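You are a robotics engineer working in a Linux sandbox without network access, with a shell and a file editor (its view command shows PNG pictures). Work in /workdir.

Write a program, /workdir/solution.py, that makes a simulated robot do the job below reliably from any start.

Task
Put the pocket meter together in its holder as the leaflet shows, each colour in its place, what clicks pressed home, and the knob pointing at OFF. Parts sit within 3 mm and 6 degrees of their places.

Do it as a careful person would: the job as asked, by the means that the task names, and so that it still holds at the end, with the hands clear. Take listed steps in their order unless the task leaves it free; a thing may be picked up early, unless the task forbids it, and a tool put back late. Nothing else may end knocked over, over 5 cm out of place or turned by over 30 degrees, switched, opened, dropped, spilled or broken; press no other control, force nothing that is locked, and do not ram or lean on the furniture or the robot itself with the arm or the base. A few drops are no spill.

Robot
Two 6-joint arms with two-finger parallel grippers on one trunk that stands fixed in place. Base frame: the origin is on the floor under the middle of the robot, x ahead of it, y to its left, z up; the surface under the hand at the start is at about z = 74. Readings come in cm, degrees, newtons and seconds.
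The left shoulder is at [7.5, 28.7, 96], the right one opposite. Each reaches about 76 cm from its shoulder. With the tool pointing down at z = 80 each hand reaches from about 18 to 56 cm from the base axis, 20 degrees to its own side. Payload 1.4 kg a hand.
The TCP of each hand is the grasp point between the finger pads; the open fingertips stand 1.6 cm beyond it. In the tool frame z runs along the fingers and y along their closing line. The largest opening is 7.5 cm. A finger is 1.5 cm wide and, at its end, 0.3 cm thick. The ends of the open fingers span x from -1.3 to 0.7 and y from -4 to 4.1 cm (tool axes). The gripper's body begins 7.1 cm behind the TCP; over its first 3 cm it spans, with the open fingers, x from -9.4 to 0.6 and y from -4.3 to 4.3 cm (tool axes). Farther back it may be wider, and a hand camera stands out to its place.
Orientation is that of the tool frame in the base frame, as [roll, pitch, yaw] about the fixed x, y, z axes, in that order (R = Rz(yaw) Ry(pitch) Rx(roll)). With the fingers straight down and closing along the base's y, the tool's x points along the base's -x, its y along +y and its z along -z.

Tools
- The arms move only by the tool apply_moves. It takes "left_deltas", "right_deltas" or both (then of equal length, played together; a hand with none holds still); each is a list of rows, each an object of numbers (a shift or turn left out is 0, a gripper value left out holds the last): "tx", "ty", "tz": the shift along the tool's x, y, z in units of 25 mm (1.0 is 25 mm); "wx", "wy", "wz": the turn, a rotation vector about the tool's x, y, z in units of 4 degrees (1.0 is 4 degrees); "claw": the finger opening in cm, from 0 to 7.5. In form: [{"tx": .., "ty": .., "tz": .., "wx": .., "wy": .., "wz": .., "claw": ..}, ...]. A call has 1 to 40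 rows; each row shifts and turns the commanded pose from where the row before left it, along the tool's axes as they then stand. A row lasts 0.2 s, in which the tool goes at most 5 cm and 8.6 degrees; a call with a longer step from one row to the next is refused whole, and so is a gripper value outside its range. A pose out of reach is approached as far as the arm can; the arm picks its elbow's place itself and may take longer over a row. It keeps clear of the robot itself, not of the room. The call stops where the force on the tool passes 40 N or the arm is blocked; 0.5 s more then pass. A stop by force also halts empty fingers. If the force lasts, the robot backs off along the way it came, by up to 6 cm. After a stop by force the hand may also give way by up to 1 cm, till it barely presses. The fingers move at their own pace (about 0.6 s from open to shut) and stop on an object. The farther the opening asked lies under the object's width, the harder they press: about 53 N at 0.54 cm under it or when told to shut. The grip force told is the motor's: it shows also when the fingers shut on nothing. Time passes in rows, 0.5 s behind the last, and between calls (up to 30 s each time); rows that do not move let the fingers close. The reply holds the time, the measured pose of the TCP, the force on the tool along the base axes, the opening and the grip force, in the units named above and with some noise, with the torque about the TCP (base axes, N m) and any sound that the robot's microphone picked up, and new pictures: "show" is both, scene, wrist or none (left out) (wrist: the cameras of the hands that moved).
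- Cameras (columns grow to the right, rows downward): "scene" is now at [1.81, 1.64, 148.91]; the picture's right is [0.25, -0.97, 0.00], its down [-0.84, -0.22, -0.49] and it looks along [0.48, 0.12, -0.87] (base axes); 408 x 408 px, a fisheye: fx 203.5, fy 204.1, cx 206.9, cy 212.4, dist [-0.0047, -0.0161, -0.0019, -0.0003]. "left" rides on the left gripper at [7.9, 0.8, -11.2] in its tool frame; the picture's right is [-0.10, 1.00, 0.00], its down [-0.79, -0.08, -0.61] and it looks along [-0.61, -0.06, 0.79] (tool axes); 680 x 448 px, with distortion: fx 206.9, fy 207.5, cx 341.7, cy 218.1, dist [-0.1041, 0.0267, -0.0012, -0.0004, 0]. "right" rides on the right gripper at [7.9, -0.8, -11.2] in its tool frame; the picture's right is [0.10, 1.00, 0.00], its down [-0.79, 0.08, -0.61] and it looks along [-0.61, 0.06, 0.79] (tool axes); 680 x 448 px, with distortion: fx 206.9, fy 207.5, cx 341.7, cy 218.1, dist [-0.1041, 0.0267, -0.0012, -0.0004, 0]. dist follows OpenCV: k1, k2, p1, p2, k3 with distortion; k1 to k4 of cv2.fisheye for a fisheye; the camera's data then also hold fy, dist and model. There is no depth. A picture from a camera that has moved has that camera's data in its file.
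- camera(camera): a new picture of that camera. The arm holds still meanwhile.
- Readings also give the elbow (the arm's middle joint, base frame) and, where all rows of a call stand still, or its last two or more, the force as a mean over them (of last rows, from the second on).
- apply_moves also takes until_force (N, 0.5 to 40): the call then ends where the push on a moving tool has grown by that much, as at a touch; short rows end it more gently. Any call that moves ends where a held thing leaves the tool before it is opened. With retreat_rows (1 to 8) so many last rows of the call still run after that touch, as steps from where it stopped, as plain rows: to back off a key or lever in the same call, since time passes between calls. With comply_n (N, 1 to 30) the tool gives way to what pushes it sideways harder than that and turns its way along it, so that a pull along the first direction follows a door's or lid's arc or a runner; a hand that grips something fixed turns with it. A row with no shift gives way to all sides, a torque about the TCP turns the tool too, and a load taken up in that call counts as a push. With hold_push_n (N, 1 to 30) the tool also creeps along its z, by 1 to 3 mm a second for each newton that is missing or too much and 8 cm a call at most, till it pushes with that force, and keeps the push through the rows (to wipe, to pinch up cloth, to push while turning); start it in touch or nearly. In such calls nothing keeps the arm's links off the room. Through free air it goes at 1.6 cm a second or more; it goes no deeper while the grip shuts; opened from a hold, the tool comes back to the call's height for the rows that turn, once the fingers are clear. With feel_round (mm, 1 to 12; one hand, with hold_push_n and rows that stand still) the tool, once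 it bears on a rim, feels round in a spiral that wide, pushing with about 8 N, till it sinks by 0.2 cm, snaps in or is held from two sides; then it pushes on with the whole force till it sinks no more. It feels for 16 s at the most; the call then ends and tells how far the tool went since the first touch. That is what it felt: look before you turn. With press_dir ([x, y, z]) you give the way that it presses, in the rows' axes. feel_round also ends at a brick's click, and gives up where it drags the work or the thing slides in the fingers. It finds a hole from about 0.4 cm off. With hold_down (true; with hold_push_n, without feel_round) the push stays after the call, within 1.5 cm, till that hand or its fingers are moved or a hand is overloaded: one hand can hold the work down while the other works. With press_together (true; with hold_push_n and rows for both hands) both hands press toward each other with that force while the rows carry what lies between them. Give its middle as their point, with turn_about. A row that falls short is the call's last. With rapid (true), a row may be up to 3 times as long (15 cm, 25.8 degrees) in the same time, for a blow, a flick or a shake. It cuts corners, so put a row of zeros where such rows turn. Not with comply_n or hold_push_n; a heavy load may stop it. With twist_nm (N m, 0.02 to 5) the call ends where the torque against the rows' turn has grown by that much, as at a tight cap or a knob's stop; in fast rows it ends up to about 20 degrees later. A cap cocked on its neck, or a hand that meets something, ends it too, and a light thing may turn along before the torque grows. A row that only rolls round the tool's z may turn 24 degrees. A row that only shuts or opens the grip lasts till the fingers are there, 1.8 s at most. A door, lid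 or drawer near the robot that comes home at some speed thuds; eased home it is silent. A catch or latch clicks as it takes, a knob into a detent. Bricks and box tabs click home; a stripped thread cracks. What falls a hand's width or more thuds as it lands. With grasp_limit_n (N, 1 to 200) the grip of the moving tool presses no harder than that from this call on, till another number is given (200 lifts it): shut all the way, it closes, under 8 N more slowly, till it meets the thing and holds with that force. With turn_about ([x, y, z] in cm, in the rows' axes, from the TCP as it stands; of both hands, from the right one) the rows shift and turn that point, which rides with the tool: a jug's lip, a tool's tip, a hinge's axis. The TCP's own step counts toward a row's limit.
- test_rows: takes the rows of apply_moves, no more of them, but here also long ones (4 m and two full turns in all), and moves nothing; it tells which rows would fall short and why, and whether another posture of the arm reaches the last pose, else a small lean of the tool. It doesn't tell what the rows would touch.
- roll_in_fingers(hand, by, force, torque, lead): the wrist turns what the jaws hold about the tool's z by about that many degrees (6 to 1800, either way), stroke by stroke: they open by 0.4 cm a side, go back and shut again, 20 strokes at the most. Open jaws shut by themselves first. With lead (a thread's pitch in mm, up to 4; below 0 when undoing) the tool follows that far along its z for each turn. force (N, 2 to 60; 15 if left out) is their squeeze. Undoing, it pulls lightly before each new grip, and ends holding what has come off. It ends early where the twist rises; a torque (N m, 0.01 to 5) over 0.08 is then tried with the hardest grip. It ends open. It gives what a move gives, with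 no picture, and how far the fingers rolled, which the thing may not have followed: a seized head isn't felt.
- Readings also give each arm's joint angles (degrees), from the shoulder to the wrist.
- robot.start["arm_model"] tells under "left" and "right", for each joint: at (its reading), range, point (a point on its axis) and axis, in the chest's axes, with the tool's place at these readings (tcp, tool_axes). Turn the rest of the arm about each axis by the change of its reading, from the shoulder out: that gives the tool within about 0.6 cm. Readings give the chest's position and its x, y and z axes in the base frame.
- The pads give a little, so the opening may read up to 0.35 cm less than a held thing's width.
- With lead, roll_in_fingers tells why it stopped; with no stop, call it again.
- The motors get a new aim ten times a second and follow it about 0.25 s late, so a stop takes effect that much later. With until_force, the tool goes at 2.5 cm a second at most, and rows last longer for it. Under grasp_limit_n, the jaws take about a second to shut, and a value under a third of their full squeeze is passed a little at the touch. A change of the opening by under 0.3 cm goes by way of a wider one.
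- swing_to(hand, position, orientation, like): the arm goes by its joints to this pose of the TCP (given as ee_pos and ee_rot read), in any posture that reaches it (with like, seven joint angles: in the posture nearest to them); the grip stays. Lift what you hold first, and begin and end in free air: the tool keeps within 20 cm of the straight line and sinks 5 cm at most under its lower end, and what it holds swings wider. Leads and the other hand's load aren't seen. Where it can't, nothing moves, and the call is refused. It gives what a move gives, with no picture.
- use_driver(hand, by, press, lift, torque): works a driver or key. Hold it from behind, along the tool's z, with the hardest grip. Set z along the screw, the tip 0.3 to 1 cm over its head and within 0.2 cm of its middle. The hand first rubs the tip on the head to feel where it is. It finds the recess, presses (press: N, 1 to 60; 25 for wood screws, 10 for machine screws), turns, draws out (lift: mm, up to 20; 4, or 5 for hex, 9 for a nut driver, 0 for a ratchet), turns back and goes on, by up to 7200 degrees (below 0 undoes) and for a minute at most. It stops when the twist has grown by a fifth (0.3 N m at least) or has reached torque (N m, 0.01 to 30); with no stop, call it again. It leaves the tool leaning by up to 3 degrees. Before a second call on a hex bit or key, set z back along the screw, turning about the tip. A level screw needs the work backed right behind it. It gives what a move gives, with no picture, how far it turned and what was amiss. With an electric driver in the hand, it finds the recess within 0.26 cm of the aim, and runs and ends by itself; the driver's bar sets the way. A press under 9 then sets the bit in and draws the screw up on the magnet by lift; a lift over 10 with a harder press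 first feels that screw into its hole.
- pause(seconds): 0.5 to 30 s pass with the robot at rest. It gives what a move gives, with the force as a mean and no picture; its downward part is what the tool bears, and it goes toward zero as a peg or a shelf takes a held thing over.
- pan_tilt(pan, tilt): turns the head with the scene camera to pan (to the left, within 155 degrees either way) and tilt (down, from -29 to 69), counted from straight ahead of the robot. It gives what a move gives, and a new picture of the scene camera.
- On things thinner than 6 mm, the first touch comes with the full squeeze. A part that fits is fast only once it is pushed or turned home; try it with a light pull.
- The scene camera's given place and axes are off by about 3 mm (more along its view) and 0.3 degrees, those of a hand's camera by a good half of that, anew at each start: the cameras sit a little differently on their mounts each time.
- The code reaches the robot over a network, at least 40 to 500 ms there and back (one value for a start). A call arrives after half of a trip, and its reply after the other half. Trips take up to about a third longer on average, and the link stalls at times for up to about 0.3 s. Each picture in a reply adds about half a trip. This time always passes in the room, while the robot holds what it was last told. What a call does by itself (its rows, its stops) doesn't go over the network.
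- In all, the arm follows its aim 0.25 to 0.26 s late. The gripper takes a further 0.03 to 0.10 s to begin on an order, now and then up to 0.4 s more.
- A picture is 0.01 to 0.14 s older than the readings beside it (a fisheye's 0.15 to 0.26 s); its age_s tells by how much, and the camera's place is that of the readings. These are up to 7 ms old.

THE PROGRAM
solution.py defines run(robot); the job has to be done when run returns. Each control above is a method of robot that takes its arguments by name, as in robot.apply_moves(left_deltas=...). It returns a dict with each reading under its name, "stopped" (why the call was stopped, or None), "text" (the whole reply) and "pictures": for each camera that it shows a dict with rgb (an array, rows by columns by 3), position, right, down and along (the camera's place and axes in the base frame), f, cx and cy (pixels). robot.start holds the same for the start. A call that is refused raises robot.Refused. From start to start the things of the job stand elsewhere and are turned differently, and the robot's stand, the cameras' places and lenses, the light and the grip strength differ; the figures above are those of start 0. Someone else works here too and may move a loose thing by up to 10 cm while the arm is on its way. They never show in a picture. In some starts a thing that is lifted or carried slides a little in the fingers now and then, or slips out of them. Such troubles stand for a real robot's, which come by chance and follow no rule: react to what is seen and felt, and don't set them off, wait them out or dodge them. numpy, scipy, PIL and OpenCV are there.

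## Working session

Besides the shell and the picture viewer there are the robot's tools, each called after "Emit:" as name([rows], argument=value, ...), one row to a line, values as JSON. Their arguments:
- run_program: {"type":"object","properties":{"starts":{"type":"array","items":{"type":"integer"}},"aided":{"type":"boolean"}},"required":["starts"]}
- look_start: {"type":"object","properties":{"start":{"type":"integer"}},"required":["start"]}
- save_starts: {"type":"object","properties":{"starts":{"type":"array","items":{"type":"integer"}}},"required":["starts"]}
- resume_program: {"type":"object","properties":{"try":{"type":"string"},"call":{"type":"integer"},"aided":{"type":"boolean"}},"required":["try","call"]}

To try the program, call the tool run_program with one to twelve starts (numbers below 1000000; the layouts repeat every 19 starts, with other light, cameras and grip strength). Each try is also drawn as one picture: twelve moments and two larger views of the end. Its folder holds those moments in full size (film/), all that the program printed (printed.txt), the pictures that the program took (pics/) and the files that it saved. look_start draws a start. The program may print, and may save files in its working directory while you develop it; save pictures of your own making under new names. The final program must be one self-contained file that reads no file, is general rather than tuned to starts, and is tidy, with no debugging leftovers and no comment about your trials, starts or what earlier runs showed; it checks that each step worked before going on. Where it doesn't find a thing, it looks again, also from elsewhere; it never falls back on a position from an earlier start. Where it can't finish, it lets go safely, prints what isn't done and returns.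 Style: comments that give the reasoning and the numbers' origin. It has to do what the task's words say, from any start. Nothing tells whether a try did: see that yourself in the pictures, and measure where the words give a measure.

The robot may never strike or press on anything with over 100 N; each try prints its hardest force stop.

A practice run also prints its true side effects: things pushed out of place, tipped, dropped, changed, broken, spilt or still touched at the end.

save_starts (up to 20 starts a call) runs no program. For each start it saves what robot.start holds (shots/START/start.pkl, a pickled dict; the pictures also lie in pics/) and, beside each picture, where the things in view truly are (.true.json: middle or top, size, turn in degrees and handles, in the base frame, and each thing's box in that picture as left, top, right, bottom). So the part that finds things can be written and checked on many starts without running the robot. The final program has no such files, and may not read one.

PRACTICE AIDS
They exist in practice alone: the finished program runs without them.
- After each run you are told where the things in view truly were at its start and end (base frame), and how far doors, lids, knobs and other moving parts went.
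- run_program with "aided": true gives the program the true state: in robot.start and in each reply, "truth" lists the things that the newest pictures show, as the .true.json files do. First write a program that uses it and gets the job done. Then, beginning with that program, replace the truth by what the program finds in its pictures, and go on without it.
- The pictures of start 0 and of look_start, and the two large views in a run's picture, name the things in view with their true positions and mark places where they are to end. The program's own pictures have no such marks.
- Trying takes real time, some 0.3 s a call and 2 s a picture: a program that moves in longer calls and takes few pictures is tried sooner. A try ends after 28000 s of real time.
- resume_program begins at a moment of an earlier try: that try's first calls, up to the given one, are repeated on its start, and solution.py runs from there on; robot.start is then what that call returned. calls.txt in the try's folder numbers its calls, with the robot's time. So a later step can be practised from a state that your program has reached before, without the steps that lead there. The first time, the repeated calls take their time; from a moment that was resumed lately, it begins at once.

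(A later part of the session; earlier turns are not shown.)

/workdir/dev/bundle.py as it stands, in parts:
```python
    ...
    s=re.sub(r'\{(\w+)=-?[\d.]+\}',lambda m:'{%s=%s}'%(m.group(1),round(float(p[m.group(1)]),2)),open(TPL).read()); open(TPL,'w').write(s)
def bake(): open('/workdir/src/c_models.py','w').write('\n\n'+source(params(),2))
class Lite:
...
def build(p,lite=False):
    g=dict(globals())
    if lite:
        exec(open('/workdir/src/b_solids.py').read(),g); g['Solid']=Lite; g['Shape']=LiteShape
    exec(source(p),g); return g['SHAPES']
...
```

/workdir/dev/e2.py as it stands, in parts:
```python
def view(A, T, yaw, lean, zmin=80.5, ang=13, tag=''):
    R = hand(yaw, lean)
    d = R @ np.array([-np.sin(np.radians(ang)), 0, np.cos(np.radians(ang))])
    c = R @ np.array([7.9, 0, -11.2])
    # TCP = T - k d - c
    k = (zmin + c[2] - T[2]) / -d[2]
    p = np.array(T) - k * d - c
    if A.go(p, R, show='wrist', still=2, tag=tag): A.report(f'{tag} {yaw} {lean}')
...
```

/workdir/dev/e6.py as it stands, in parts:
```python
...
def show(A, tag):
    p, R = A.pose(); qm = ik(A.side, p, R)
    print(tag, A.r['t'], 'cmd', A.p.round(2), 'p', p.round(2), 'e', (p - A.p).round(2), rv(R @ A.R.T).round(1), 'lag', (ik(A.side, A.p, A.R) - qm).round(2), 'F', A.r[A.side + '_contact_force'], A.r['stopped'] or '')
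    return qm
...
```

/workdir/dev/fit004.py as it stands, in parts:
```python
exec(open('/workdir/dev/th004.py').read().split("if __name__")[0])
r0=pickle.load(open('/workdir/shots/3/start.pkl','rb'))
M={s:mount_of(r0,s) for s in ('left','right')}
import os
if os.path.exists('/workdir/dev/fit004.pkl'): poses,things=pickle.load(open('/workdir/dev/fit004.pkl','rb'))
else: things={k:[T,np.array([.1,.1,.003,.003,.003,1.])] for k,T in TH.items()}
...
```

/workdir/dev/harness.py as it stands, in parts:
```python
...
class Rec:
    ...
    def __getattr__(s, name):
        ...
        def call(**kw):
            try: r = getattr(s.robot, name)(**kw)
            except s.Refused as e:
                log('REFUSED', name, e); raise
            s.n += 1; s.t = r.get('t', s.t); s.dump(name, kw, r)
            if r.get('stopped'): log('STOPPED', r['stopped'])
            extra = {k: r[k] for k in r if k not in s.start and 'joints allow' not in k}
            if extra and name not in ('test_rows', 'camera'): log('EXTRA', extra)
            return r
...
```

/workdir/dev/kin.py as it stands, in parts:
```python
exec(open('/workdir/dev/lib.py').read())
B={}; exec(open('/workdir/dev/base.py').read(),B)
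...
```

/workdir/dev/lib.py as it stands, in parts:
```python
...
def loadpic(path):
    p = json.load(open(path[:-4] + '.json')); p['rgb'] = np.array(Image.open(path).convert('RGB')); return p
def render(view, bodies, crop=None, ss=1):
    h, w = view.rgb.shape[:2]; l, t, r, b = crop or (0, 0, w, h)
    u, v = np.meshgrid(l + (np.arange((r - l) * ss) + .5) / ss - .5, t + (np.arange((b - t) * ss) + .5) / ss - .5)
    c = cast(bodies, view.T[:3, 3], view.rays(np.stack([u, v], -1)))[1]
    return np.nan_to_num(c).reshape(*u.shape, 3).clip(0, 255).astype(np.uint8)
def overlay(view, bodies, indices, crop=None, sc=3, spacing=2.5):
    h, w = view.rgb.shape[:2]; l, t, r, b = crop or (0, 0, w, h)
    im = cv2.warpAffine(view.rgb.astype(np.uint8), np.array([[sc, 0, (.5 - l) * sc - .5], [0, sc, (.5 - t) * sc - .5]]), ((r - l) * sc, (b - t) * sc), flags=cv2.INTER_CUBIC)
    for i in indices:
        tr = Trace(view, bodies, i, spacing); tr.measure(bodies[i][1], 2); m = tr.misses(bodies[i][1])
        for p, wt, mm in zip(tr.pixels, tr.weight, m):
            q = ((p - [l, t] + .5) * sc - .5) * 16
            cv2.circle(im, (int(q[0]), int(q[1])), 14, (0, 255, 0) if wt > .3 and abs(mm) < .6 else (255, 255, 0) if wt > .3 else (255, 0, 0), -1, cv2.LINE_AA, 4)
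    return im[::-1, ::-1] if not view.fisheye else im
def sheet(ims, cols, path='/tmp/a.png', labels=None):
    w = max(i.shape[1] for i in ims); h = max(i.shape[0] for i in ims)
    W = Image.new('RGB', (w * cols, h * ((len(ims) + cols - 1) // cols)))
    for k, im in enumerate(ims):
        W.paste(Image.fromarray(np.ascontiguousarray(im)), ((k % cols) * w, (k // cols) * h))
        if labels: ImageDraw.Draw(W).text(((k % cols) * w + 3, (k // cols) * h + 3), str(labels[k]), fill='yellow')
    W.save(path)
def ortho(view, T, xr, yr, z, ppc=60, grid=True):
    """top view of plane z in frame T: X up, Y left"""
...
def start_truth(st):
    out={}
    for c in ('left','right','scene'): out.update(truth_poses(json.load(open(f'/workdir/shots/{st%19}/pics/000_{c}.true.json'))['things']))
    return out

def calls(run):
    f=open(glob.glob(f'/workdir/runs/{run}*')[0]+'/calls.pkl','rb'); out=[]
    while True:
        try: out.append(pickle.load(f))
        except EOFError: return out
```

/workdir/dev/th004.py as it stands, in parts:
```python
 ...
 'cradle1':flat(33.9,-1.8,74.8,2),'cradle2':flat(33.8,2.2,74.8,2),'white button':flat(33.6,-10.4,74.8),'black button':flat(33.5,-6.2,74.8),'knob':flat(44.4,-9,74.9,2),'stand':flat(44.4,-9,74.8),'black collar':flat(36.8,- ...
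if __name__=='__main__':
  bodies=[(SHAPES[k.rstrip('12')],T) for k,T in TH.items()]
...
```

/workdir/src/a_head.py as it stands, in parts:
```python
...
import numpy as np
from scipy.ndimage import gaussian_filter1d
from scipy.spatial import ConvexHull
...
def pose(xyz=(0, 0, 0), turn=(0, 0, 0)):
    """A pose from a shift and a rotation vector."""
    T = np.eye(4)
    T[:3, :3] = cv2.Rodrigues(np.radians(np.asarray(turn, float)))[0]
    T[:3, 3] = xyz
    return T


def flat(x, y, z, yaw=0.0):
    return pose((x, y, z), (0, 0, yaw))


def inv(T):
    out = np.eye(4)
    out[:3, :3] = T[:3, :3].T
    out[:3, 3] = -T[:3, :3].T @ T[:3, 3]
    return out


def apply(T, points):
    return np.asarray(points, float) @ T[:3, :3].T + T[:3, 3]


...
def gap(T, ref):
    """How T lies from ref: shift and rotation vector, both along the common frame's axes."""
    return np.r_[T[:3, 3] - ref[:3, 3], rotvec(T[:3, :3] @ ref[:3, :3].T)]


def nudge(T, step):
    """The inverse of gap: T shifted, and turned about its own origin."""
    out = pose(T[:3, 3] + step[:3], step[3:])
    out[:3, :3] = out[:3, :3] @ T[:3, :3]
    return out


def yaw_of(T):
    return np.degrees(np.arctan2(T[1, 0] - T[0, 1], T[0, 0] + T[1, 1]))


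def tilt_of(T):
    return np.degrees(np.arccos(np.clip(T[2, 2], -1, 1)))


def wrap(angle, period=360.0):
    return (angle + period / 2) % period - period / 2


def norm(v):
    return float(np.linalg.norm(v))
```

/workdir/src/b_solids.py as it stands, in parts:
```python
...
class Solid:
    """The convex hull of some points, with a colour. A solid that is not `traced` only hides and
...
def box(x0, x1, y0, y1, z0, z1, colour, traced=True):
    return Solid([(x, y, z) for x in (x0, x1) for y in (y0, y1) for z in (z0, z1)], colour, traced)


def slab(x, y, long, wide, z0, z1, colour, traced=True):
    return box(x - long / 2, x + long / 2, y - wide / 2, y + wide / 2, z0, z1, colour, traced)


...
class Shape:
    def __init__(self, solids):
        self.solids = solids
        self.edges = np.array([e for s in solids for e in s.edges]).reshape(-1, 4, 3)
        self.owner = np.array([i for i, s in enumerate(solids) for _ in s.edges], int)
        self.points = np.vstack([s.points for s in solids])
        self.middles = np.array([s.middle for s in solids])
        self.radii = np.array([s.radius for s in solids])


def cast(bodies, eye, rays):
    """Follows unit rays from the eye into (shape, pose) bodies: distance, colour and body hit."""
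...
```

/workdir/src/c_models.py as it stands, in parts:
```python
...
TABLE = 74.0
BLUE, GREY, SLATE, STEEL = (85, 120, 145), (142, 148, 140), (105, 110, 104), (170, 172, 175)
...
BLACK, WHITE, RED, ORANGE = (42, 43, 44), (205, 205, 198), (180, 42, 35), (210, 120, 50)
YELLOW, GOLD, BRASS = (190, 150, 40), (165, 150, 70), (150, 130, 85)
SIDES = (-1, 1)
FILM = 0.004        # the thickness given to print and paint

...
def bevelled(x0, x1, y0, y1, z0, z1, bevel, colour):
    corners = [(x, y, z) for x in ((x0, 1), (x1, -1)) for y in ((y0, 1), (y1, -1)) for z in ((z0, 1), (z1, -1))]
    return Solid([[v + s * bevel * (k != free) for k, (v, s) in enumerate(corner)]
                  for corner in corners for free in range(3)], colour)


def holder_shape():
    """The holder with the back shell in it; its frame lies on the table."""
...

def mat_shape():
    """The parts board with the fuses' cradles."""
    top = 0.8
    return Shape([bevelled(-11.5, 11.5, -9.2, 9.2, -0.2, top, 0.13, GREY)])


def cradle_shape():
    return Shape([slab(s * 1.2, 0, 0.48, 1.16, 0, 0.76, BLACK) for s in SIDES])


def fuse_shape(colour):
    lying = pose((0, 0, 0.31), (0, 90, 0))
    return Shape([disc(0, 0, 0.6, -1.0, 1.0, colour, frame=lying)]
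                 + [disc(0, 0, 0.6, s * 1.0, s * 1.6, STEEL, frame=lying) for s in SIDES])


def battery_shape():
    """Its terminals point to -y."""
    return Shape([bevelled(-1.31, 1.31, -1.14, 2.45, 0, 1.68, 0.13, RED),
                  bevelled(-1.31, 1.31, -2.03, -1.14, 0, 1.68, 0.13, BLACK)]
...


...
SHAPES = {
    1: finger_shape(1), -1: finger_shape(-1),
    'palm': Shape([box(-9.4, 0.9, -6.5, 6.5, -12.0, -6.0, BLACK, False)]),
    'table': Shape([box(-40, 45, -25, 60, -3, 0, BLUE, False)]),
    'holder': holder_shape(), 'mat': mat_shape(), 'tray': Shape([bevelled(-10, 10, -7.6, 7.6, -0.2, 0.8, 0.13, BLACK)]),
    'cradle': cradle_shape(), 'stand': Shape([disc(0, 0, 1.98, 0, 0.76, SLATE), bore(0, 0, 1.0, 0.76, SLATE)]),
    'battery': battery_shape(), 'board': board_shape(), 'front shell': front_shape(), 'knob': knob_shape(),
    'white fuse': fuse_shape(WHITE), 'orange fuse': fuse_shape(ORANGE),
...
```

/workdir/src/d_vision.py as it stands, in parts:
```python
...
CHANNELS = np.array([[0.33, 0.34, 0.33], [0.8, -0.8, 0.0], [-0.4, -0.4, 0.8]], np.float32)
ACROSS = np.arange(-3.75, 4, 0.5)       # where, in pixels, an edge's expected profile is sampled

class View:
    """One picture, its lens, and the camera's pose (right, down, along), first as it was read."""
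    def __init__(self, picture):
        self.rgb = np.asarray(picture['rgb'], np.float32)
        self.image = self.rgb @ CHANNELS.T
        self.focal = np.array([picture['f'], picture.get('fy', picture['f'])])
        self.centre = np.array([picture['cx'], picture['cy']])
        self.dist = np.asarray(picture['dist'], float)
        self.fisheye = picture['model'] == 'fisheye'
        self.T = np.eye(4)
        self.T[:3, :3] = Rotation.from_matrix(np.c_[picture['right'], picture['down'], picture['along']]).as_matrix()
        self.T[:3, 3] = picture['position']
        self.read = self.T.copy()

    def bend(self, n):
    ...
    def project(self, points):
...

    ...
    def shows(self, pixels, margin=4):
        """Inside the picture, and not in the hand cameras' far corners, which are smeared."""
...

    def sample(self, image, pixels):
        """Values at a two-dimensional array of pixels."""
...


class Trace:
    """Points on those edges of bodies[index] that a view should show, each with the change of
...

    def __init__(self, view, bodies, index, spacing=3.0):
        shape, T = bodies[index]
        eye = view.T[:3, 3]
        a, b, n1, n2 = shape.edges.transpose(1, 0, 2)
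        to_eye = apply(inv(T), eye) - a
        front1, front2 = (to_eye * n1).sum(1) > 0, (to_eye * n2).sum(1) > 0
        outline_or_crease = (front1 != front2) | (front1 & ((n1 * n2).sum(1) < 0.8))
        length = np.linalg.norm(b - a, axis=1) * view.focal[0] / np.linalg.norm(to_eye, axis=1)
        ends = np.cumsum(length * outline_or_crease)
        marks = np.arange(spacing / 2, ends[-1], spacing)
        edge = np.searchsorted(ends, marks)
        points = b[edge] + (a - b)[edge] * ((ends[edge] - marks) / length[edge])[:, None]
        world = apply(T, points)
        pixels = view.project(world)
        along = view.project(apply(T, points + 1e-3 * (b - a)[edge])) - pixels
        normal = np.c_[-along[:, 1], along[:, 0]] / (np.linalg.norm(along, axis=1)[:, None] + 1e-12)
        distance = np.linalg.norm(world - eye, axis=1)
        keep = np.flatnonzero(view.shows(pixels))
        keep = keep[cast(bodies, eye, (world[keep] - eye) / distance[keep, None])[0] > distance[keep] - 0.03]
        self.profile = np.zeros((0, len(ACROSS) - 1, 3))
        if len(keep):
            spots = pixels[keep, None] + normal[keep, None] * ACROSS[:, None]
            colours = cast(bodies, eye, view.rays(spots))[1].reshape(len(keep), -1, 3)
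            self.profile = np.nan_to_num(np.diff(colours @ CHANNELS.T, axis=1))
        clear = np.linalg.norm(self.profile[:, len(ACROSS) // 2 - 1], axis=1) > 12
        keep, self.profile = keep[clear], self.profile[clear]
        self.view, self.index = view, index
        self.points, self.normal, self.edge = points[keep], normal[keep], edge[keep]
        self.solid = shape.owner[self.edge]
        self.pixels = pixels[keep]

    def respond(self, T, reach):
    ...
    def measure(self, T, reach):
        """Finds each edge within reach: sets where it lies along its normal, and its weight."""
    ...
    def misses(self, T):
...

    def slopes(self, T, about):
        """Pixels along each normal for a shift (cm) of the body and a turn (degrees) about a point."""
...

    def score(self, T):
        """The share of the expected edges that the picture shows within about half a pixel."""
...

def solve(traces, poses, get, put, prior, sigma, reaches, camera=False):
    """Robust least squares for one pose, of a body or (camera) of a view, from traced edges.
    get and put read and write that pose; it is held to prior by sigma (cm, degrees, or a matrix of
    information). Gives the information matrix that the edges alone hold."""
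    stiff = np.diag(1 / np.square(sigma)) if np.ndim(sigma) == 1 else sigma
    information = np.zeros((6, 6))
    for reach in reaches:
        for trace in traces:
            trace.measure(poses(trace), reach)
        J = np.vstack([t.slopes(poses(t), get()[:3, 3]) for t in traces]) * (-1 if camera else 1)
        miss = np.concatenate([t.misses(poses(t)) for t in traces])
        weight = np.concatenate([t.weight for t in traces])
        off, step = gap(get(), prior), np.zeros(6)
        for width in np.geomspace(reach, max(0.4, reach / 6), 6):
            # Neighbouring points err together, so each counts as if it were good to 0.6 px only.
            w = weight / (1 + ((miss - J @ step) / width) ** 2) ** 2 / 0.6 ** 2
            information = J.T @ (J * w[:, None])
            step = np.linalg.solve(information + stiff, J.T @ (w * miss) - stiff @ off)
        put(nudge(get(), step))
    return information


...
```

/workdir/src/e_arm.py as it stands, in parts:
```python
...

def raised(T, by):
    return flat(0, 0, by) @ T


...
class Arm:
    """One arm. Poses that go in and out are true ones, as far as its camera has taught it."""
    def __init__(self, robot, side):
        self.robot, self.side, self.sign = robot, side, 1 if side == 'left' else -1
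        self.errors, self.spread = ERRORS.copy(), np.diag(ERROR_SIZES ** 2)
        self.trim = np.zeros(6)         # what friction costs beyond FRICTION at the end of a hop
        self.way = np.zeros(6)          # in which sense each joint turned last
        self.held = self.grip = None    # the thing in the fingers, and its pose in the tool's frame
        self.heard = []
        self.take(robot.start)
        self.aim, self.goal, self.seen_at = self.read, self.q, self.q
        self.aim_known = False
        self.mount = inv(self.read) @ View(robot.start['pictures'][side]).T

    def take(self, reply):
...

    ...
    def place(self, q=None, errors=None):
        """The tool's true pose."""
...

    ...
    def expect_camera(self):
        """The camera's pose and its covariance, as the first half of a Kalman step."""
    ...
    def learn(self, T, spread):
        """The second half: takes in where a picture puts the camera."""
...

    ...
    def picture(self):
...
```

```bash
cd /workdir && sed -i "s/and 'joints allow' not in k}/and 'joints allow' not in k and 'mean force' not in k}/" dev/harness.py && cp src/d_vision.py dev/d_vision_old.py && python - <<'EOF'
s=open('src/d_vision.py').read()
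a=s.index("def solve(traces")
s=s[:a]+'''class Thing:
    """Something of known shape, with its pose and the covariance of that (cm, degrees)."""

    def __init__(self, name, T, sigma=(1e-3,) * 6):
        self.name, self.shape, self.T = name, SHAPES[name], T
        self.spread = np.diag(np.square(sigma))
        self.score, self.points = 0.0, 0        # how well the last picture showed it, on how many edge points
        self.seated = self.missed = False


def bodies_of(things):
    return [(thing.shape, thing.T) for thing in things]


def adjust(view, things, scenery, camera=None, rounds=((6, 4), (3, 2, 2))):
    """Fits things to their edges by robust least squares, each held to its pose by its spread, and
    the view too if camera gives a pose and a spread for it. Sets new poses, spreads and scores."""
    movers = things + [view] * bool(camera)
    priors = [(thing.T, thing.spread) for thing in things] + [camera] * bool(camera)
    stiff = block_diag(*[np.linalg.inv(spread) for _, spread in priors])
    for reaches in rounds:
        bodies = bodies_of(things + scenery) + view.riding()
        traces = [Trace(view, bodies, i) for i in range(len(things))]
        for reach in reaches:
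            for trace, thing in zip(traces, things):
                trace.measure(thing.T, reach)
            J = block_diag(*[trace.slopes(thing.T, thing.T[:3, 3]) for trace, thing in zip(traces, things)])
            if camera:
                J = np.c_[J, -np.vstack([trace.slopes(thing.T, view.T[:3, 3]) for trace, thing in zip(traces, things)])]
            miss = np.concatenate([trace.misses(thing.T) for trace, thing in zip(traces, things)])
            weight = np.concatenate([trace.weight for trace in traces])
            off = np.concatenate([gap(mover.T, T) for mover, (T, _) in zip(movers, priors)])
            step = np.zeros(len(off))
            for width in np.geomspace(reach, max(0.4, reach / 6), 6):
                # Neighbouring points err together, so each counts as if it were good to 0.6 px only.
                w = weight / (1 + ((miss - J @ step) / width) ** 2) ** 2 / 0.6 ** 2
                information = J.T @ (J * w[:, None]) + stiff
                step = np.linalg.solve(information, J.T @ (w * miss) - stiff @ off)
            for mover, own in zip(movers, step.reshape(-1, 6)):
                mover.T = nudge(mover.T, own)
    spread = np.linalg.inv(information)
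    for i, mover in enumerate(movers):
        mover.spread = spread[6 * i:6 * i + 6, 6 * i:6 * i + 6]
    for trace, thing in zip(traces, things):
        thing.score, thing.points = trace.score(thing.T), len(trace.points)


def hunt(view, known, shape, turns, centre, reach):
    """Looks within reach of a point for spots that the shape, turned in one of the given ways,
    explains better than the known bodies do. Gives (merit, pose), best first; the pose is only
    known up to a shift along the line of sight."""
    eye = view.T[:3, 3]
    distance = norm(centre - eye)
    cell = max(0.8 * distance / view.focal[0], shape.radius / 22)
    half = int((shape.radius + shape.size[2] * 0.5) / cell) + 3
    span = int(reach / cell)
    steps = cell * np.arange(-span - half, span + half + 1)
    grid = centre + np.stack(np.meshgrid(steps, steps, [0], indexing='ij'), -1)[:, :, 0]
    rays = (grid - eye) / np.linalg.norm(grid - eye, axis=-1, keepdims=True)
    pixels = view.project(grid)
    depth, expected, _ = cast(known + view.riding(), eye, rays.reshape(-1, 3))
    usable = view.shows(pixels) & (depth > 0.6 * np.linalg.norm(grid - eye, axis=-1).ravel()).reshape(grid.shape[:2])
    # Brightness counts half, as shadows are not foreseen; 8 grey levels are the pictures' noise.
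    seen = view.sample(view.image, pixels) * DAMPED
    unexplained = np.linalg.norm(seen - (np.nan_to_num(expected, nan=128) @ CHANNELS.T * DAMPED).reshape(seen.shape), axis=-1)
    palette = np.unique([s.colour * shade for s in shape.solids for shade in (1, 0.6)], axis=0) @ CHANNELS.T * DAMPED
    apart = np.linalg.norm(seen - palette[:, None, None], axis=-1)
    gains = ((unexplained - apart) / (unexplained + apart + 8) * usable).astype(np.float32)
    likely = np.maximum(gains.max(0), 0)
    promise = cv2.blur(likely, (max(2, int(shape.size[:2].min() / cell)),) * 2)

    # The shape looks about the same all over a tile that is a third of the distance wide.
    found = []
    tiles = np.array_split(np.arange(half, half + 2 * span + 1), int(6 * reach / distance) + 1)
    for rows, columns in ((r, c) for r in tiles for c in tiles):
        if promise[np.ix_(rows, columns)].max() < 0.12:
            continue
        i, j = rows[len(rows) // 2], columns[len(columns) // 2]
        window = np.s_[rows[0] - half:rows[-1] + half + 1, columns[0] - half:columns[-1] + half + 1]
        patch = rays[i - half:i + half + 1, j - half:j + half + 1]
        for turn in turns:
            colours = cast([(shape, pose(grid[i, j]) @ turn @ pose(-shape.middle))], eye, patch.reshape(-1, 3))[1]
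            inside = np.isfinite(colours[:, 0]).reshape(patch.shape[:2]).astype(np.float32)
            nearest = np.linalg.norm(np.nan_to_num(colours) @ CHANNELS.T * DAMPED - palette[:, None], axis=-1).argmin(0)
            rim = cv2.dilate(inside, np.ones((7, 7))) - cv2.dilate(inside, np.ones((3, 3)))
            merit = -0.7 * cv2.matchTemplate(likely[window], rim, cv2.TM_CCORR) / rim.sum()
            for k in np.unique(nearest[inside.ravel() > 0]):
                mask = inside * (nearest == k).reshape(inside.shape)
                merit += cv2.matchTemplate(gains[k][window], mask, cv2.TM_CCORR) / inside.sum()
            for a, b in np.argwhere((merit >= cv2.dilate(merit, np.ones((7, 7)))) & (merit > 0.05)):
                found.append((float(merit[a, b]), pose(grid[rows[a], columns[b]]) @ turn @ pose(-shape.middle)))
    return sorted(found, key=lambda entry: -entry[0])
'''
s=s.replace("ACROSS = np","DAMPED = np.array([0.5, 1, 1], np.float32)\nACROSS = np")
s=s.replace('''        self.read = self.T.copy()
''','''        self.riders = []        # (shape, pose in the camera's frame) of what moves with the camera

    def riding(self):
        return [(shape, self.T @ T) for shape, T in self.riders]

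    def balance(self, bodies, about):
        """Takes out exposure and colour cast, going by what should be seen within 18 cm of a point."""
        steps = np.linspace(-18, 18, 25)
        points = about + np.array([(x, y, 0) for x in steps for y in steps])
        pixels = self.project(points)
        pixels = pixels[self.shows(pixels)]
        if len(pixels) > 40:
            _, colours, which = cast(bodies + self.riding(), self.T[:3, 3], self.rays(pixels))
            bright = (which < len(bodies)) & (np.nan_to_num(colours).min(1) > 75)
            if bright.sum() > 20:
                self.rgb = self.rgb / np.median(self.sample(self.rgb, pixels[None])[0, bright] / colours[bright], axis=0)
                self.rgb = self.rgb.astype(np.float32)
                self.image = self.rgb @ CHANNELS.T
''')
s=s.replace("def __init__(self, view, bodies, index, spacing=3.0):","def __init__(self, view, bodies, index):")
s=s.replace("        marks = np.arange(spacing / 2, ends[-1], spacing)","        spacing = max(1.5, np.sqrt(ends[-1]) / 12)      # pixels; big things need no dense trace\n        marks = np.arange(spacing / 2, ends[-1], spacing)")
s=s.replace('''        self.view, self.index = view, index
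        self.points, self.normal, self.edge = points[keep], normal[keep], edge[keep]
        self.solid = shape.owner[self.edge]
        self.pixels = pixels[keep]
''','''        self.view, self.points, self.normal, self.pixels = view, points[keep], normal[keep], pixels[keep]
        self.edge = edge[keep]; self.solid = shape.owner[self.edge]  #DBG
''')
open('src/d_vision.py','w').write(s)
s=open('src/a_head.py').read()
s=s.replace("from scipy.ndimage","from scipy.linalg import block_diag\nfrom scipy.ndimage")
open('src/a_head.py','w').write(s)
s=open('src/b_solids.py').read()
s=s.replace("        self.owner = np.array([i for i, s in enumerate(solids) for _ in s.edges], int)\n","        self.owner = np.array([i for i, s in enumerate(solids) for _ in s.edges], int)  #DBG\n")
s=s.replace("        self.middles = np","        self.size = np.ptp(self.points, axis=0)\n        self.middle = self.points.min(0) + self.size / 2\n        self.radius = np.linalg.norm(self.points - self.middle, axis=1).max()\n        self.middles = np")
open('src/b_solids.py','w').write(s)
s=open('dev/lib.py').read()
s=s.replace("tr = Trace(view, bodies, i, spacing)","tr = Trace(view, bodies, i)")
s+='''
def log(*a): print(*[round(x,2) if isinstance(x,float) else x for x in a])
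def pictures(run):
    """call number -> (camera, picture) of a run"""
    d=glob.glob(f'/workdir/runs/{run}*')[0]; fs=[f for f in sorted(glob.glob(d+'/pics/*.png')) if '/000_' not in f]; out={}; k=0
    for n,name,kw,r in calls(run)[1:]:
        for c in (r.get('pictures') or {}):
            assert fs[k].endswith(c+'.png'); out[n]=(c,loadpic(fs[k])); k+=1
    return out
'''
open('dev/lib.py','w').write(s)
EOF
python - <<'EOF'
exec(open('/workdir/dev/lib.py').read())
ims=[]
for run,st in (('012_start96',1),('012_start100',5)):
    c,p=pictures(run)[3]; v=View(p); H=start_truth(st)['holder']
    im=ortho(v,H,(-35,45),(-60,70),0,5,False)
    for x in range(-30,45,10):
        for y in range(-50,70,10): cv2.drawMarker(im,(int((70-y)*5),int((45-x)*5)),(255,0,0) if x*y==0 else (255,255,0),cv2.MARKER_CROSS,5)
    ims.append(im)
sheet(ims,2)
EOF
```

```text
(no output)
```

View /tmp/a.png

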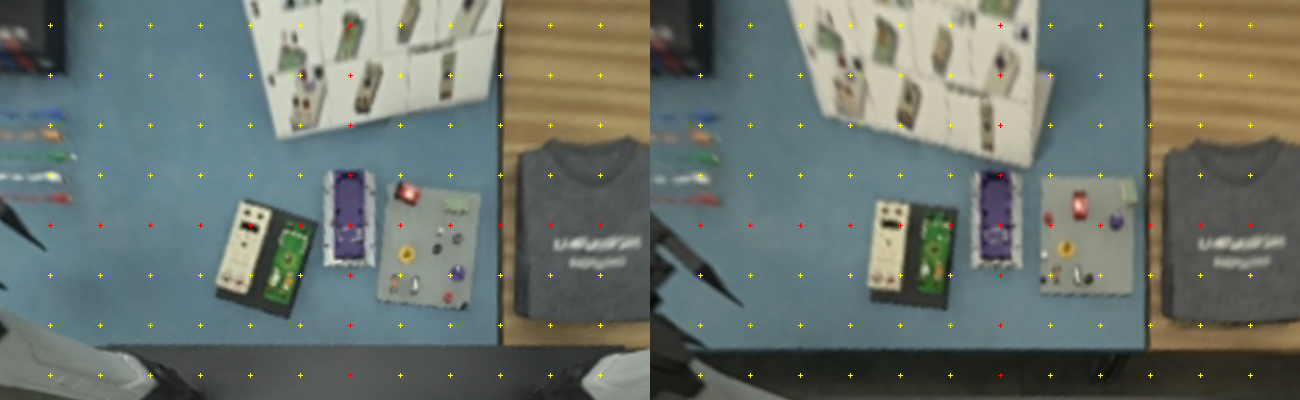

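```bash
cd /workdir && cp src/c_models.py dev/c_models_old.py && python - <<'EOF'
s=open('src/c_models.py').read()
a=s.index("def mat_shape"); b=s.index("def fuse_shape")
s=s[:a]+'''def mat_shape():
    """The grey parts board, with the fuses' cradles and the ring that the knob stands in."""
    top = 0.8
    solids = [bevelled(-11.5, 11.5, -9.2, 9.2, -0.2, top, 0.13, GREY)]
    solids += [slab(-8.2 + s * 1.2, y, 0.48, 1.16, top, top + 0.76, BLACK) for s in SIDES for y in (2.0, 6.0)]
    solids += [Solid([apply(flat(*RING, 0, a + b), (r, 0, z)) for b in (0, 30) for r in (0.52, 1.0) for z in (top, top + 0.76)],
                     SLATE) for a in range(0, 360, 30)]
    return Shape(solids)


def tray_shape():
    """The black parts board; the circuit board lies on two rails."""
    return Shape([bevelled(-10, 10, -7.6, 7.6, -0.2, 0.8, 0.13, BLACK)]
                 + [slab(s * 4.0, -4.5, 0.8, 4.0, 0.8, 1.8, BLACK, False) for s in SIDES])


'''+s[b:]
s=s.replace("FILM = 0.004 ","RING = (2.0, -5.55)\nFILM = 0.004 ")
a=s.index("    'table': Shape"); b=s.index("    'battery': battery_shape()")
s=s[:a]+'''    'table': Shape([box(-60, 60, -80, 80, -3, 0, BLUE, False)]),
    'leaflet': Shape([Solid([(x, s * 21.2, z) for x, z in ((-8.3, 0), (8.3, 0), (0, 26.6)) for s in SIDES], PAPER)]),
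    'holder': holder_shape(), 'mat': mat_shape(), 'tray': tray_shape(),
'''+s[b:]
s=s.replace("YELLOW, GOLD, BRASS = (190, 150, 40), (165, 150, 70), (150, 130, 85)","YELLOW, GOLD, BRASS, PAPER = (190, 150, 40), (165, 150, 70), (150, 130, 85), (250, 250, 240)")
open('src/c_models.py','w').write(s)
EOF
cat > src/f_bench.py <<'EOF'


# ---------------------------------------------------------------- what lies where

FURNITURE = ('holder', 'mat', 'tray')
ON_TRAY = ('board', 'front shell')
# Big things come first, so that a small one is not seen in a piece of a big one of its colour.
ON_MAT = ('battery', 'rotor', 'knob', 'display', 'orange fuse', 'white fuse', 'black collar', 'red collar',
          'black button', 'white button')
ROUND = ('rotor', 'black collar', 'red collar', 'black button', 'white button')
TWO_WAY = ('display', 'orange fuse', 'white fuse')      # the same after half a turn
LYING = (0.3, 0.3, 0.02, 0.3, 0.3, 10)                  # doubt about a new pose on a known support
ANYHOW = (0.4, 0.4, 0.4, 12, 12, 12)                    # and on an unknown one
CREEP = np.diag(np.square((0.01, 0.01, 0.001, 0.01, 0.01, 0.1)))       # added between two pictures


class Failure(Exception):
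    """A step can't be done."""


def upright_turns(name):
    period = 15 if name in ROUND else 180 if name in TWO_WAY else 360
    return [flat(0, 0, 0, yaw) for yaw in range(0, period, 15)]


def heights(bodies, points, sense=1):
    """The top of the bodies over points, or (sense -1) their underside; infinite beside them."""
    eye = np.r_[points.mean(0)[:2], TABLE + sense * 3000]
    rays = np.c_[points[:, :2], np.full(len(points), TABLE)] - eye
    rays /= np.linalg.norm(rays, axis=1)[:, None]
    return eye[2] + rays[:, 2] * cast(bodies, eye, rays)[0]


def lift_to_rest(shape, T, bodies):
    """By how much a shape must rise to rest on the bodies; it takes the lowest place within 2 mm."""
    steps = np.arange(-shape.radius, shape.radius, max(0.15, shape.radius / 25))
    points = apply(T, shape.middle) + np.stack(np.meshgrid(steps, steps, [0]), -1).reshape(-1, 3)
    under = heights([(shape, T)], points, -1)
    points, under = points[np.isfinite(under)], under[np.isfinite(under)]
    return min((heights(bodies, points + (x, y, 0)) - under).max() for x in (-0.2, 0, 0.2) for y in (-0.2, 0, 0.2))


class Bench:
    """The things on the table. Its frame is the base frame as the scene camera places the holder."""

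    def __init__(self):
        self.things = {'table': Thing('table', flat(45, 10, TABLE))}

    def __getitem__(self, name):
        return self.things[name]

    def but(self, *names):
        return [thing for name, thing in self.things.items() if name not in names and not thing.missed]

    def find_furniture(self, view, name, centre, reach):
        """Holder, parts boards and leaflet stand on the table and roughly face the robot."""
        shape, others = SHAPES[name], self.but(name)
        level = TABLE + shape.middle[2]
        found = hunt(view, bodies_of(others), shape, [flat(0, 0, 0, yaw) for yaw in range(-30, 31, 6)],
                     np.r_[centre[:2], level], reach)
        if not found or found[0][0] < 0.12:
            return None
        thing = Thing(name, found[0][1], (1, 1, 1e-3, 1e-3, 1e-3, 5))
        adjust(view, [thing], others, rounds=((4, 3), (2, 2)))
        log('furniture', name, found[0][0], thing.score, thing.T[:3, 3], yaw_of(thing.T))  #DBG
        # The scene camera is good to some 3 mm and a degree between neighbouring things.
        thing.spread = np.diag(np.square((0.3, 0.3, 1e-3, 1e-3, 1e-3, 1.5)))
        return thing

    def find(self, view, name, centre, reach, close=False):
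        """Searches a picture for a part and enters it. From close by, it may also lie aslant."""
        shape, others = SHAPES[name], self.but(name)
        known, eye = bodies_of(others), view.T[:3, 3]
        tried = []
        for merit, T in hunt(view, known, shape, upright_turns(name), np.r_[centre[:2], centre[2] + shape.middle[2]], reach):
            if len(tried) == 5 or merit < 0.5 * max([m for m, _ in tried], default=0):
                break
            if any(norm(gap(T, t.T)[:2]) < 0.6 and abs(gap(T, t.T)[5]) < 25 for _, t in tried):
                continue
            for _ in range(3):
                sight = apply(T, shape.middle) - eye
                T = pose(sight * lift_to_rest(shape, T, known) / sight[2]) @ T
            thing = Thing(name, T, LYING)
            adjust(view, [thing], others, rounds=((4, 3), (2, 2)))
            tried.append((merit, thing))
        if not tried:
            log('find', name, 'nothing')  #DBG
            return False
        merit, best = max(tried, key=lambda entry: entry[1].score + 0.5 * entry[0])
        if close and best.score < 0.75:
            for (_, level), tilt in itertools.product(tried[:2], ((0, 0), (18, 0), (-18, 0), (0, 18), (0, -18))):
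                middle = apply(level.T, shape.middle)
                thing = Thing(name, pose(middle, (*tilt, 0)) @ pose(-middle) @ level.T, ANYHOW)
                adjust(view, [thing], others, rounds=((6, 4), (4, 3), (2, 2)))
                if thing.score > best.score + (0.1 if any(best is t for _, t in tried) else 0):
                    best = thing
        log('find', name, 'merit', merit, 'score', best.score, best.points, best.T[:3, 3], yaw_of(best.T), tilt_of(best.T), np.round([(m, t.score) for m, t in tried], 2).tolist())  #DBG
        if best.score + merit < 0.65:
            return False
        self.things[name] = best
        return True

    def align(self, view):
        """Coarse: moves the view so that the furniture appears where it stands."""
        best, start = (-1, view.T), view.T
        for name in sorted(FURNITURE, key=lambda name: norm(self[name].T[:3, 3] - start[:3, 3]))[:2]:
            view.T, thing = start, self[name]
            for _, T in hunt(view, bodies_of([self['table']]), thing.shape, [flat(0, 0, 0, yaw_of(thing.T) + a) for a in range(-12, 13, 4)],
                             apply(thing.T, thing.shape.middle), 7)[:1]:
                view.T = thing.T @ inv(T) @ start
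                copies = [Thing(name, self[name].T, (0.2, 0.2, 1e-3, 1e-3, 1e-3, 1)) for name in FURNITURE]
                adjust(view, copies, self.but(*FURNITURE), (view.T, np.diag(np.square((2, 2, 2, 4, 4, 4)))), ((12, 8), (5, 3)))
                best = max(best, (mean_score(copies), view.T), key=lambda entry: entry[0])
        view.T = best[1]

    def look(self, arm):
        """Takes a picture with a hand's camera and corrects the arm and the things in it."""
        view = arm.picture()
        view.T, spread = camera = arm.expect_camera()
        view.riders = [(shape, inv(arm.mount) @ T) for shape, T in arm.bodies()]
        view.balance(bodies_of(self.but()), apply(arm.place(), (0, 0, 4)) * (1, 1, 0) + (0, 0, TABLE))
        near = [thing for thing in self.but('table', 'leaflet')
                if norm(thing.T[:3, 3] - view.T[:3, 3]) < 28 + 2 * thing.shape.radius]
        before = [(thing.T, thing.spread + CREEP * (thing.name != 'holder')) for thing in near]
        # How far the picture may lie from what is expected, in pixels at 20 cm.
        doubt = view.focal[0] * np.sqrt(np.trace(spread[:3, :3]) / 400 + np.radians(1) ** 2 * np.trace(spread[3:, 3:]))
        for coarse in ((doubt > 10), True):
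            view.T = camera[0]
            for thing, (T, thing.spread) in zip(near, before):
                thing.T = T
            if coarse:
                self.align(view)
            adjust(view, near, self.but(*[thing.name for thing in near]), camera,
                   ((9, 6), (4, 3), (2, 2)) if doubt > 3 else ((5, 3), (2, 2)))
            score = mean_score([thing for thing in near if thing.name in FURNITURE or thing.seated])
            log('look', arm.side, 'doubt', doubt, 'score', score, 'off', gap(view.T @ inv(arm.mount), camera[0] @ inv(arm.mount)), {t.name: (round(t.score, 2), t.points) for t in near if t.score < 0.6 and t.points > 9})  #DBG
            if score > 0.4:
                arm.learn(view.T, view.spread)
                return view
        for thing, (T, thing.spread) in zip(near, before):
            thing.T = T
        return None


def mean_score(things):
    return sum(thing.score * thing.points for thing in things) / max(sum(thing.points for thing in things), 30)
EOF
python - <<'EOF'
s=open('/workdir/src/a_head.py').read()
s="import itertools\n\n"+s
open('/workdir/src/a_head.py','w').write(s)
s=open('/workdir/src/e_arm.py').read()
s=s.replace('''        self.mount = inv(self.read) @ View(robot.start['pictures'][side]).T
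''','''        self.mount = self.find_mount(View(robot.start['pictures'][side]))

    def find_mount(self, view):
        """The camera's pose in the tool's frame, corrected by where the fingers show."""
        view.T = inv(self.read) @ view.T
        fingers = [Thing(side, flat(0, side * self.width / 2, 0)) for side in SIDES]
        backdrop = Thing('table', pose((0, 0, 12), (180, 0, 0)))
        adjust(view, fingers, [Thing('palm', np.eye(4)), backdrop], (view.T, 0.2 ** 2 * np.eye(6)))
        log('mount', self.side, view.T[:3, 3], mean_score(fingers))  #DBG
        return view.T

    def bodies(self):
        """Hand and load in the tool's frame."""
        return hand_bodies(self.width) + ([(self.held.shape, self.grip)] if self.held else [])
''')
s=s.replace('''def raised(T, by):''','''def hand_bodies(width):
    return [(SHAPES[side], flat(0, side * width / 2, 0)) for side in SIDES] + [(SHAPES['palm'], np.eye(4))]


def raised(T, by):''')
open('/workdir/src/e_arm.py','w').write(s)
EOF
cat > dev/t_survey.py <<'EOF'
exec(open('/workdir/dev/lib.py').read())
import time
class Replay:
    def __init__(s, run):
        s.c=calls(run); s.p=pictures(run); d=glob.glob(f'/workdir/runs/{run}*')[0]
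        s.start=dict(s.c[0][3],pictures={c:loadpic(f'{d}/pics/000_{c}.png') for c in ('left','right','scene')})
    def camera(s,camera): return dict(pictures={camera:s.p[s.n][1]})
def go(run):
    st=int(run.split('start')[1]); tr=start_truth(st); rb=Replay(run); arms={s:Arm(rb,s) for s in ('left','right')}
    b=Bench(); v=View(rb.p[3][1]); v.balance(bodies_of(b.but()),np.array([40,20,74.])); t0=time.time()
    b.things['holder']=h=b.find_furniture(v,'holder',np.array([45,8]),22); h.spread=1e-6*np.eye(6)
    for n,off,re in (('mat',(-3,-17,0),12),('tray',(-3,17,0),12),('leaflet',(29,4,0),16)): b.things[n]=b.find_furniture(v,n,apply(h.T,off),re)
    print('furn',time.time()-t0,gap(h.T,tr['holder']))
    views=[]
    for n,name,kw,r in rb.c[4:]:
        if name!='camera':
            for a in arms.values(): q=a.q; a.take(r); a.way=np.clip(a.way+(a.q-q)/.3,-1,1)
            continue
        if n==rb.c[-1][0]: break
        rb.n=n; a=arms[kw['camera']]; t0=time.time(); v=b.look(a); t1=time.time()
        if v is None: print('LOOK FAILED'); continue
        on,names=('mat',ON_MAT) if a.side=='right' else ('tray',ON_TRAY)
        for k in names:
            if k not in b.things: b.find(v,k,apply(b[on].T,(0,0,.8)),14 if on=='mat' else 8)
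        print('  time',round(t1-t0,2),round(time.time()-t1,2))
    D=h.T@inv(tr['holder']); out=[]
    for k in ON_MAT+ON_TRAY:
        if k not in b.things: out.append(f'{k} MISSING'); continue
        if k not in tr: continue
        g=gap(inv(D)@b[k].T,tr[k]); g[5]=wrap(g[5],1e-3 if k in ROUND else 180 if k in TWO_WAY else 360)
        if np.abs(g[:3]).max()>.15 or abs(g[5])>3: out.append(f'{k} {g.round(2)}')
    print('RESULT',run,out)
    return b,v
if __name__=='__main__':
    for r in sys.argv[1:]: go(r)
EOF
python dev/t_survey.py 012_start96
```

```text
mount left [  7.897   0.77  -11.166] 0.86
mount right [  7.889  -0.743 -11.318] 0.85Traceback (most recent call last):
  File "/workdir/dev/t_survey.py", line 35, in <module>
    for r in sys.argv[1:]: go(r)
                           ~~^^^
  File "/workdir/dev/t_survey.py", line 11, in go
    b.things['holder']=h=b.find_furniture(v,'holder',np.array([45,8]),22); h.spread=1e-6*np.eye(6)
                                                                           ^^^^^^^^
AttributeError: 'NoneType' object has no attribute 'spread' and no __dict__ for setting new attributes
```

```bash
cd /workdir && cat > /tmp/t.py <<'EOF'
exec(open('/workdir/dev/t_survey.py').read().split("if __name__")[0])
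rb=Replay('012_start96'); b=Bench(); v=View(rb.p[3][1]); r0=v.rgb[200,150].copy(); v.balance(bodies_of(b.but()),np.array([40,20,74.])); print(r0,v.rgb[200,150])
sh=SHAPES['holder']; print(sh.size,sh.middle,sh.radius)
f=hunt(v,bodies_of(b.but()),sh,[flat(0,0,0,y) for y in range(-30,31,6)],np.array([45,8,75.5]),22)
print([(round(m,2),T[:3,3].round(1),round(yaw_of(T))) for m,T in f[:4]])
H=start_truth(1)['holder']; px=v.project(apply(H,[(0,0,1),(0,4.5,.5),(0,0,0)])).round().astype(int); print(px,[v.rgb[y,x] for x,y in px])
x,y=px[0]; sheet([cv2.resize(v.rgb[y-40:y+40,x-60:x+60].clip(0,255).astype(np.uint8),None,fx=4,fy=4),cv2.resize(render(v,[(sh,H)]+bodies_of(b.but()),(x-60,y-40,x+60,y+40)),None,fx=4,fy=4)],2)
EOF
python /tmp/t.py
```

```text
[102. 131. 142.] [ 85.669 121.566 150.429]
[18.12  9.92  3.05] [0.    0.    1.525] 10.440824919516658
[]
[[224 216]
 [213 214]
 [224 217]] [array([ 74.751,  75.167, 123.945], dtype=float32), array([141.942, 166.109, 188.566], dtype=float32), array([ 77.27 ,  78.879, 125.005], dtype=float32)]
```

View /tmp/a.png

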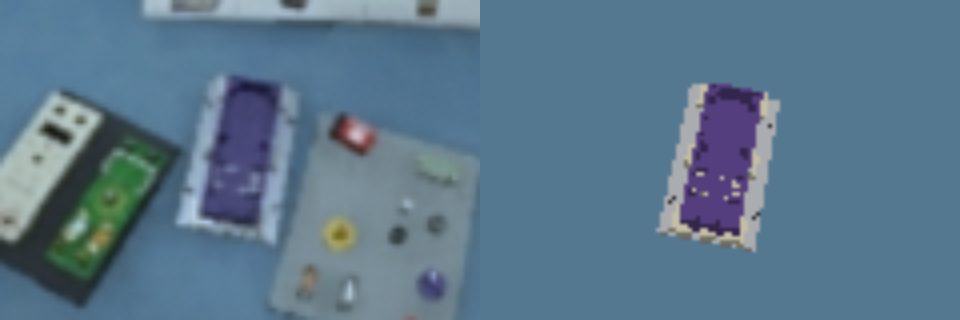

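```bash
cd /workdir && cat > dev/colours.py <<'EOF'
exec(open('/workdir/dev/lib.py').read())
from scipy.ndimage import minimum_filter, maximum_filter
def colour_stats(items):
    acc={}
    for v,things in items:
        u,w=np.meshgrid(np.arange(20,660,1.5),np.arange(10,440,1.5)); px=np.stack([u,w],-1)
        d,c,wh=cast(bodies_of(things)+v.riding(),v.T[:3,3],v.rays(px)); c=np.nan_to_num(c).reshape(*u.shape,3); wh=wh.reshape(u.shape); d=d.reshape(u.shape)
        key=c@[1,1.7,2.9]; ok=(maximum_filter(key,3)-minimum_filter(key,3)<25)&v.shows(px)&(d<32)
        seen=v.sample(v.rgb,px)
        for i,t in enumerate(things):
            cols=np.unique([s.colour for s in t.shape.solids],axis=0)
            for col in cols:
                for sh in (1,.6):
                    m=ok&(wh==i)&(np.abs(c-col*sh).max(-1)<1.5)
                    if m.sum()>4: acc.setdefault((t.name,tuple(col.round().astype(int).tolist()),sh),[]).append(np.median(seen[m],axis=0)/sh)
    for k,x in sorted(acc.items(),key=lambda e:str(e[0])):
        if len(x)>=3: print(k,len(x),np.median(x,axis=0).round().astype(int).tolist(),'sd',np.std(x,axis=0).round().astype(int).tolist())
if __name__=='__main__':
    poses,th=pickle.load(open('/workdir/dev/fit004.pkl','rb')); r0=pickle.load(open('/workdir/shots/3/start.pkl','rb'))
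    things=[Thing(k,T) for k,(T,_) in th.items() if k in SHAPES]; items=[]
    class Rb: start=r0
    A={s:Arm(Rb,s) for s in ('left','right')}
    for f,T in list(poses.items())[::2]:
        if int(f.split('/')[-1][:3])>=74: continue
        v=View(loadpic(f)); v.T=T; a=A['left' if 'left' in f else 'right']; v.riders=[(s,inv(a.mount)@X) for s,X in a.bodies()]
        mat=[t for t in things if t.name=='mat'][0]; px=v.project(apply(mat.T,[(x,y,.8) for x in range(-10,11) for y in range(-8,9)])); px=px[v.shows(px)]
        wh=cast(bodies_of(things)+v.riding(),v.T[:3,3],v.rays(px))[2] if len(px) else np.zeros(0); px=px[wh==things.index(mat)]
        if len(px)<40: continue
        v.rgb=(v.rgb/np.median(v.sample(v.rgb,px[None])[0],axis=0)*np.array([144,146,142])).astype(np.float32); items.append((v,things))
    colour_stats(items)
EOF
python dev/colours.py
```

```text
mount left [  7.921   0.867 -11.388] 0.87
mount right [  7.985  -0.788 -11.387] 0.85
('battery', (180, 42, 35), 0.6) 13 [128, 49, 43] sd [11, 9, 9]
('battery', (180, 42, 35), 1) 13 [197, 124, 117] sd [22, 31, 31]
('battery', (42, 43, 44), 0.6) 10 [40, 41, 41] sd [12, 10, 9]
('battery', (42, 43, 44), 1) 6 [54, 55, 57] sd [3, 3, 3]
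('black button', (42, 43, 44), 0.6) 9 [42, 43, 41] sd [12, 12, 12]
('black button', (42, 43, 44), 1) 9 [52, 52, 51] sd [12, 12, 13]
('black collar', (17, 17, 18), 1) 9 [9, 9, 9] sd [4, 4, 4]
('black collar', (42, 43, 44), 0.6) 9 [37, 38, 37] sd [8, 8, 8]
('black collar', (42, 43, 44), 1) 4 [57, 57, 57] sd [9, 9, 9]
('board', (105, 110, 104), 0.6) 4 [66, 74, 39] sd [2, 5, 6]
('board', (150, 130, 85), 0.6) 6 [73, 111, 41] sd [18, 12, 8]
('board', (150, 130, 85), 1) 6 [192, 180, 138] sd [35, 35, 39]
('board', (190, 150, 40), 0.6) 6 [66, 90, 14] sd [13, 12, 6]
('board', (205, 205, 198), 1) 8 [218, 211, 211] sd [15, 14, 15]
('board', (210, 120, 50), 1) 8 [215, 147, 65] sd [16, 19, 30]
('board', (35, 105, 38), 1) 9 [54, 124, 55] sd [14, 13, 13]
('board', (42, 43, 44), 0.6) 6 [16, 27, 15] sd [5, 6, 4]
('board', (42, 43, 44), 1) 8 [63, 64, 63] sd [9, 9, 9]
('display', (130, 150, 118), 1) 7 [179, 192, 167] sd [20, 20, 19]
('display', (195, 190, 165), 0.6) 6 [197, 197, 181] sd [19, 20, 18]
('front shell', (105, 110, 104), 1) 8 [32, 31, 27] sd [10, 10, 8]
('front shell', (17, 17, 18), 1) 8 [28, 27, 19] sd [12, 10, 8]
('front shell', (195, 190, 165), 0.6) 7 [93, 96, 74] sd [9, 9, 7]
('front shell', (195, 190, 165), 1) 9 [207, 197, 178] sd [15, 14, 14]
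('holder', (170, 172, 175), 0.6) 7 [100, 114, 123] sd [9, 10, 12]
('holder', (170, 172, 175), 1) 18 [132, 134, 138] sd [48, 46, 46]
('holder', (195, 190, 165), 0.6) 16 [126, 126, 117] sd [22, 22, 18]
('holder', (195, 190, 165), 1) 16 [176, 173, 164] sd [29, 27, 27]
('holder', (85, 62, 125), 0.6) 18 [59, 48, 92] sd [9, 7, 12]
('holder', (85, 62, 125), 1) 13 [78, 67, 109] sd [13, 11, 18]
('knob', (85, 62, 125), 0.6) 10 [77, 63, 111] sd [11, 9, 16]
('knob', (85, 62, 125), 1) 9 [77, 64, 110] sd [17, 15, 24]
('mat', (105, 110, 104), 0.6) 8 [35, 34, 45] sd [14, 11, 21]
('mat', (142, 148, 140), 0.6) 10 [74, 81, 83] sd [16, 18, 19]
('mat', (142, 148, 140), 1) 16 [145, 147, 143] sd [5, 5, 5]
('mat', (42, 43, 44), 0.6) 9 [62, 66, 64] sd [5, 5, 5]
('red collar', (180, 42, 35), 0.6) 9 [140, 42, 38] sd [26, 7, 7]
('rotor', (190, 150, 40), 0.6) 8 [191, 142, 40] sd [23, 17, 6]
('rotor', (190, 150, 40), 1) 6 [207, 169, 65] sd [26, 23, 11]
('table', (85, 120, 145), 1) 18 [100, 124, 138] sd [12, 15, 18]
('tray', (42, 43, 44), 1) 9 [49, 50, 49] sd [8, 8, 8]
('white button', (205, 205, 198), 0.6) 9 [165, 166, 161] sd [18, 18, 17]
('white button', (205, 205, 198), 1) 7 [236, 228, 230] sd [17, 16, 18]
('white fuse', (170, 172, 175), 0.6) 3 [159, 165, 159] sd [12, 12, 10]
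```

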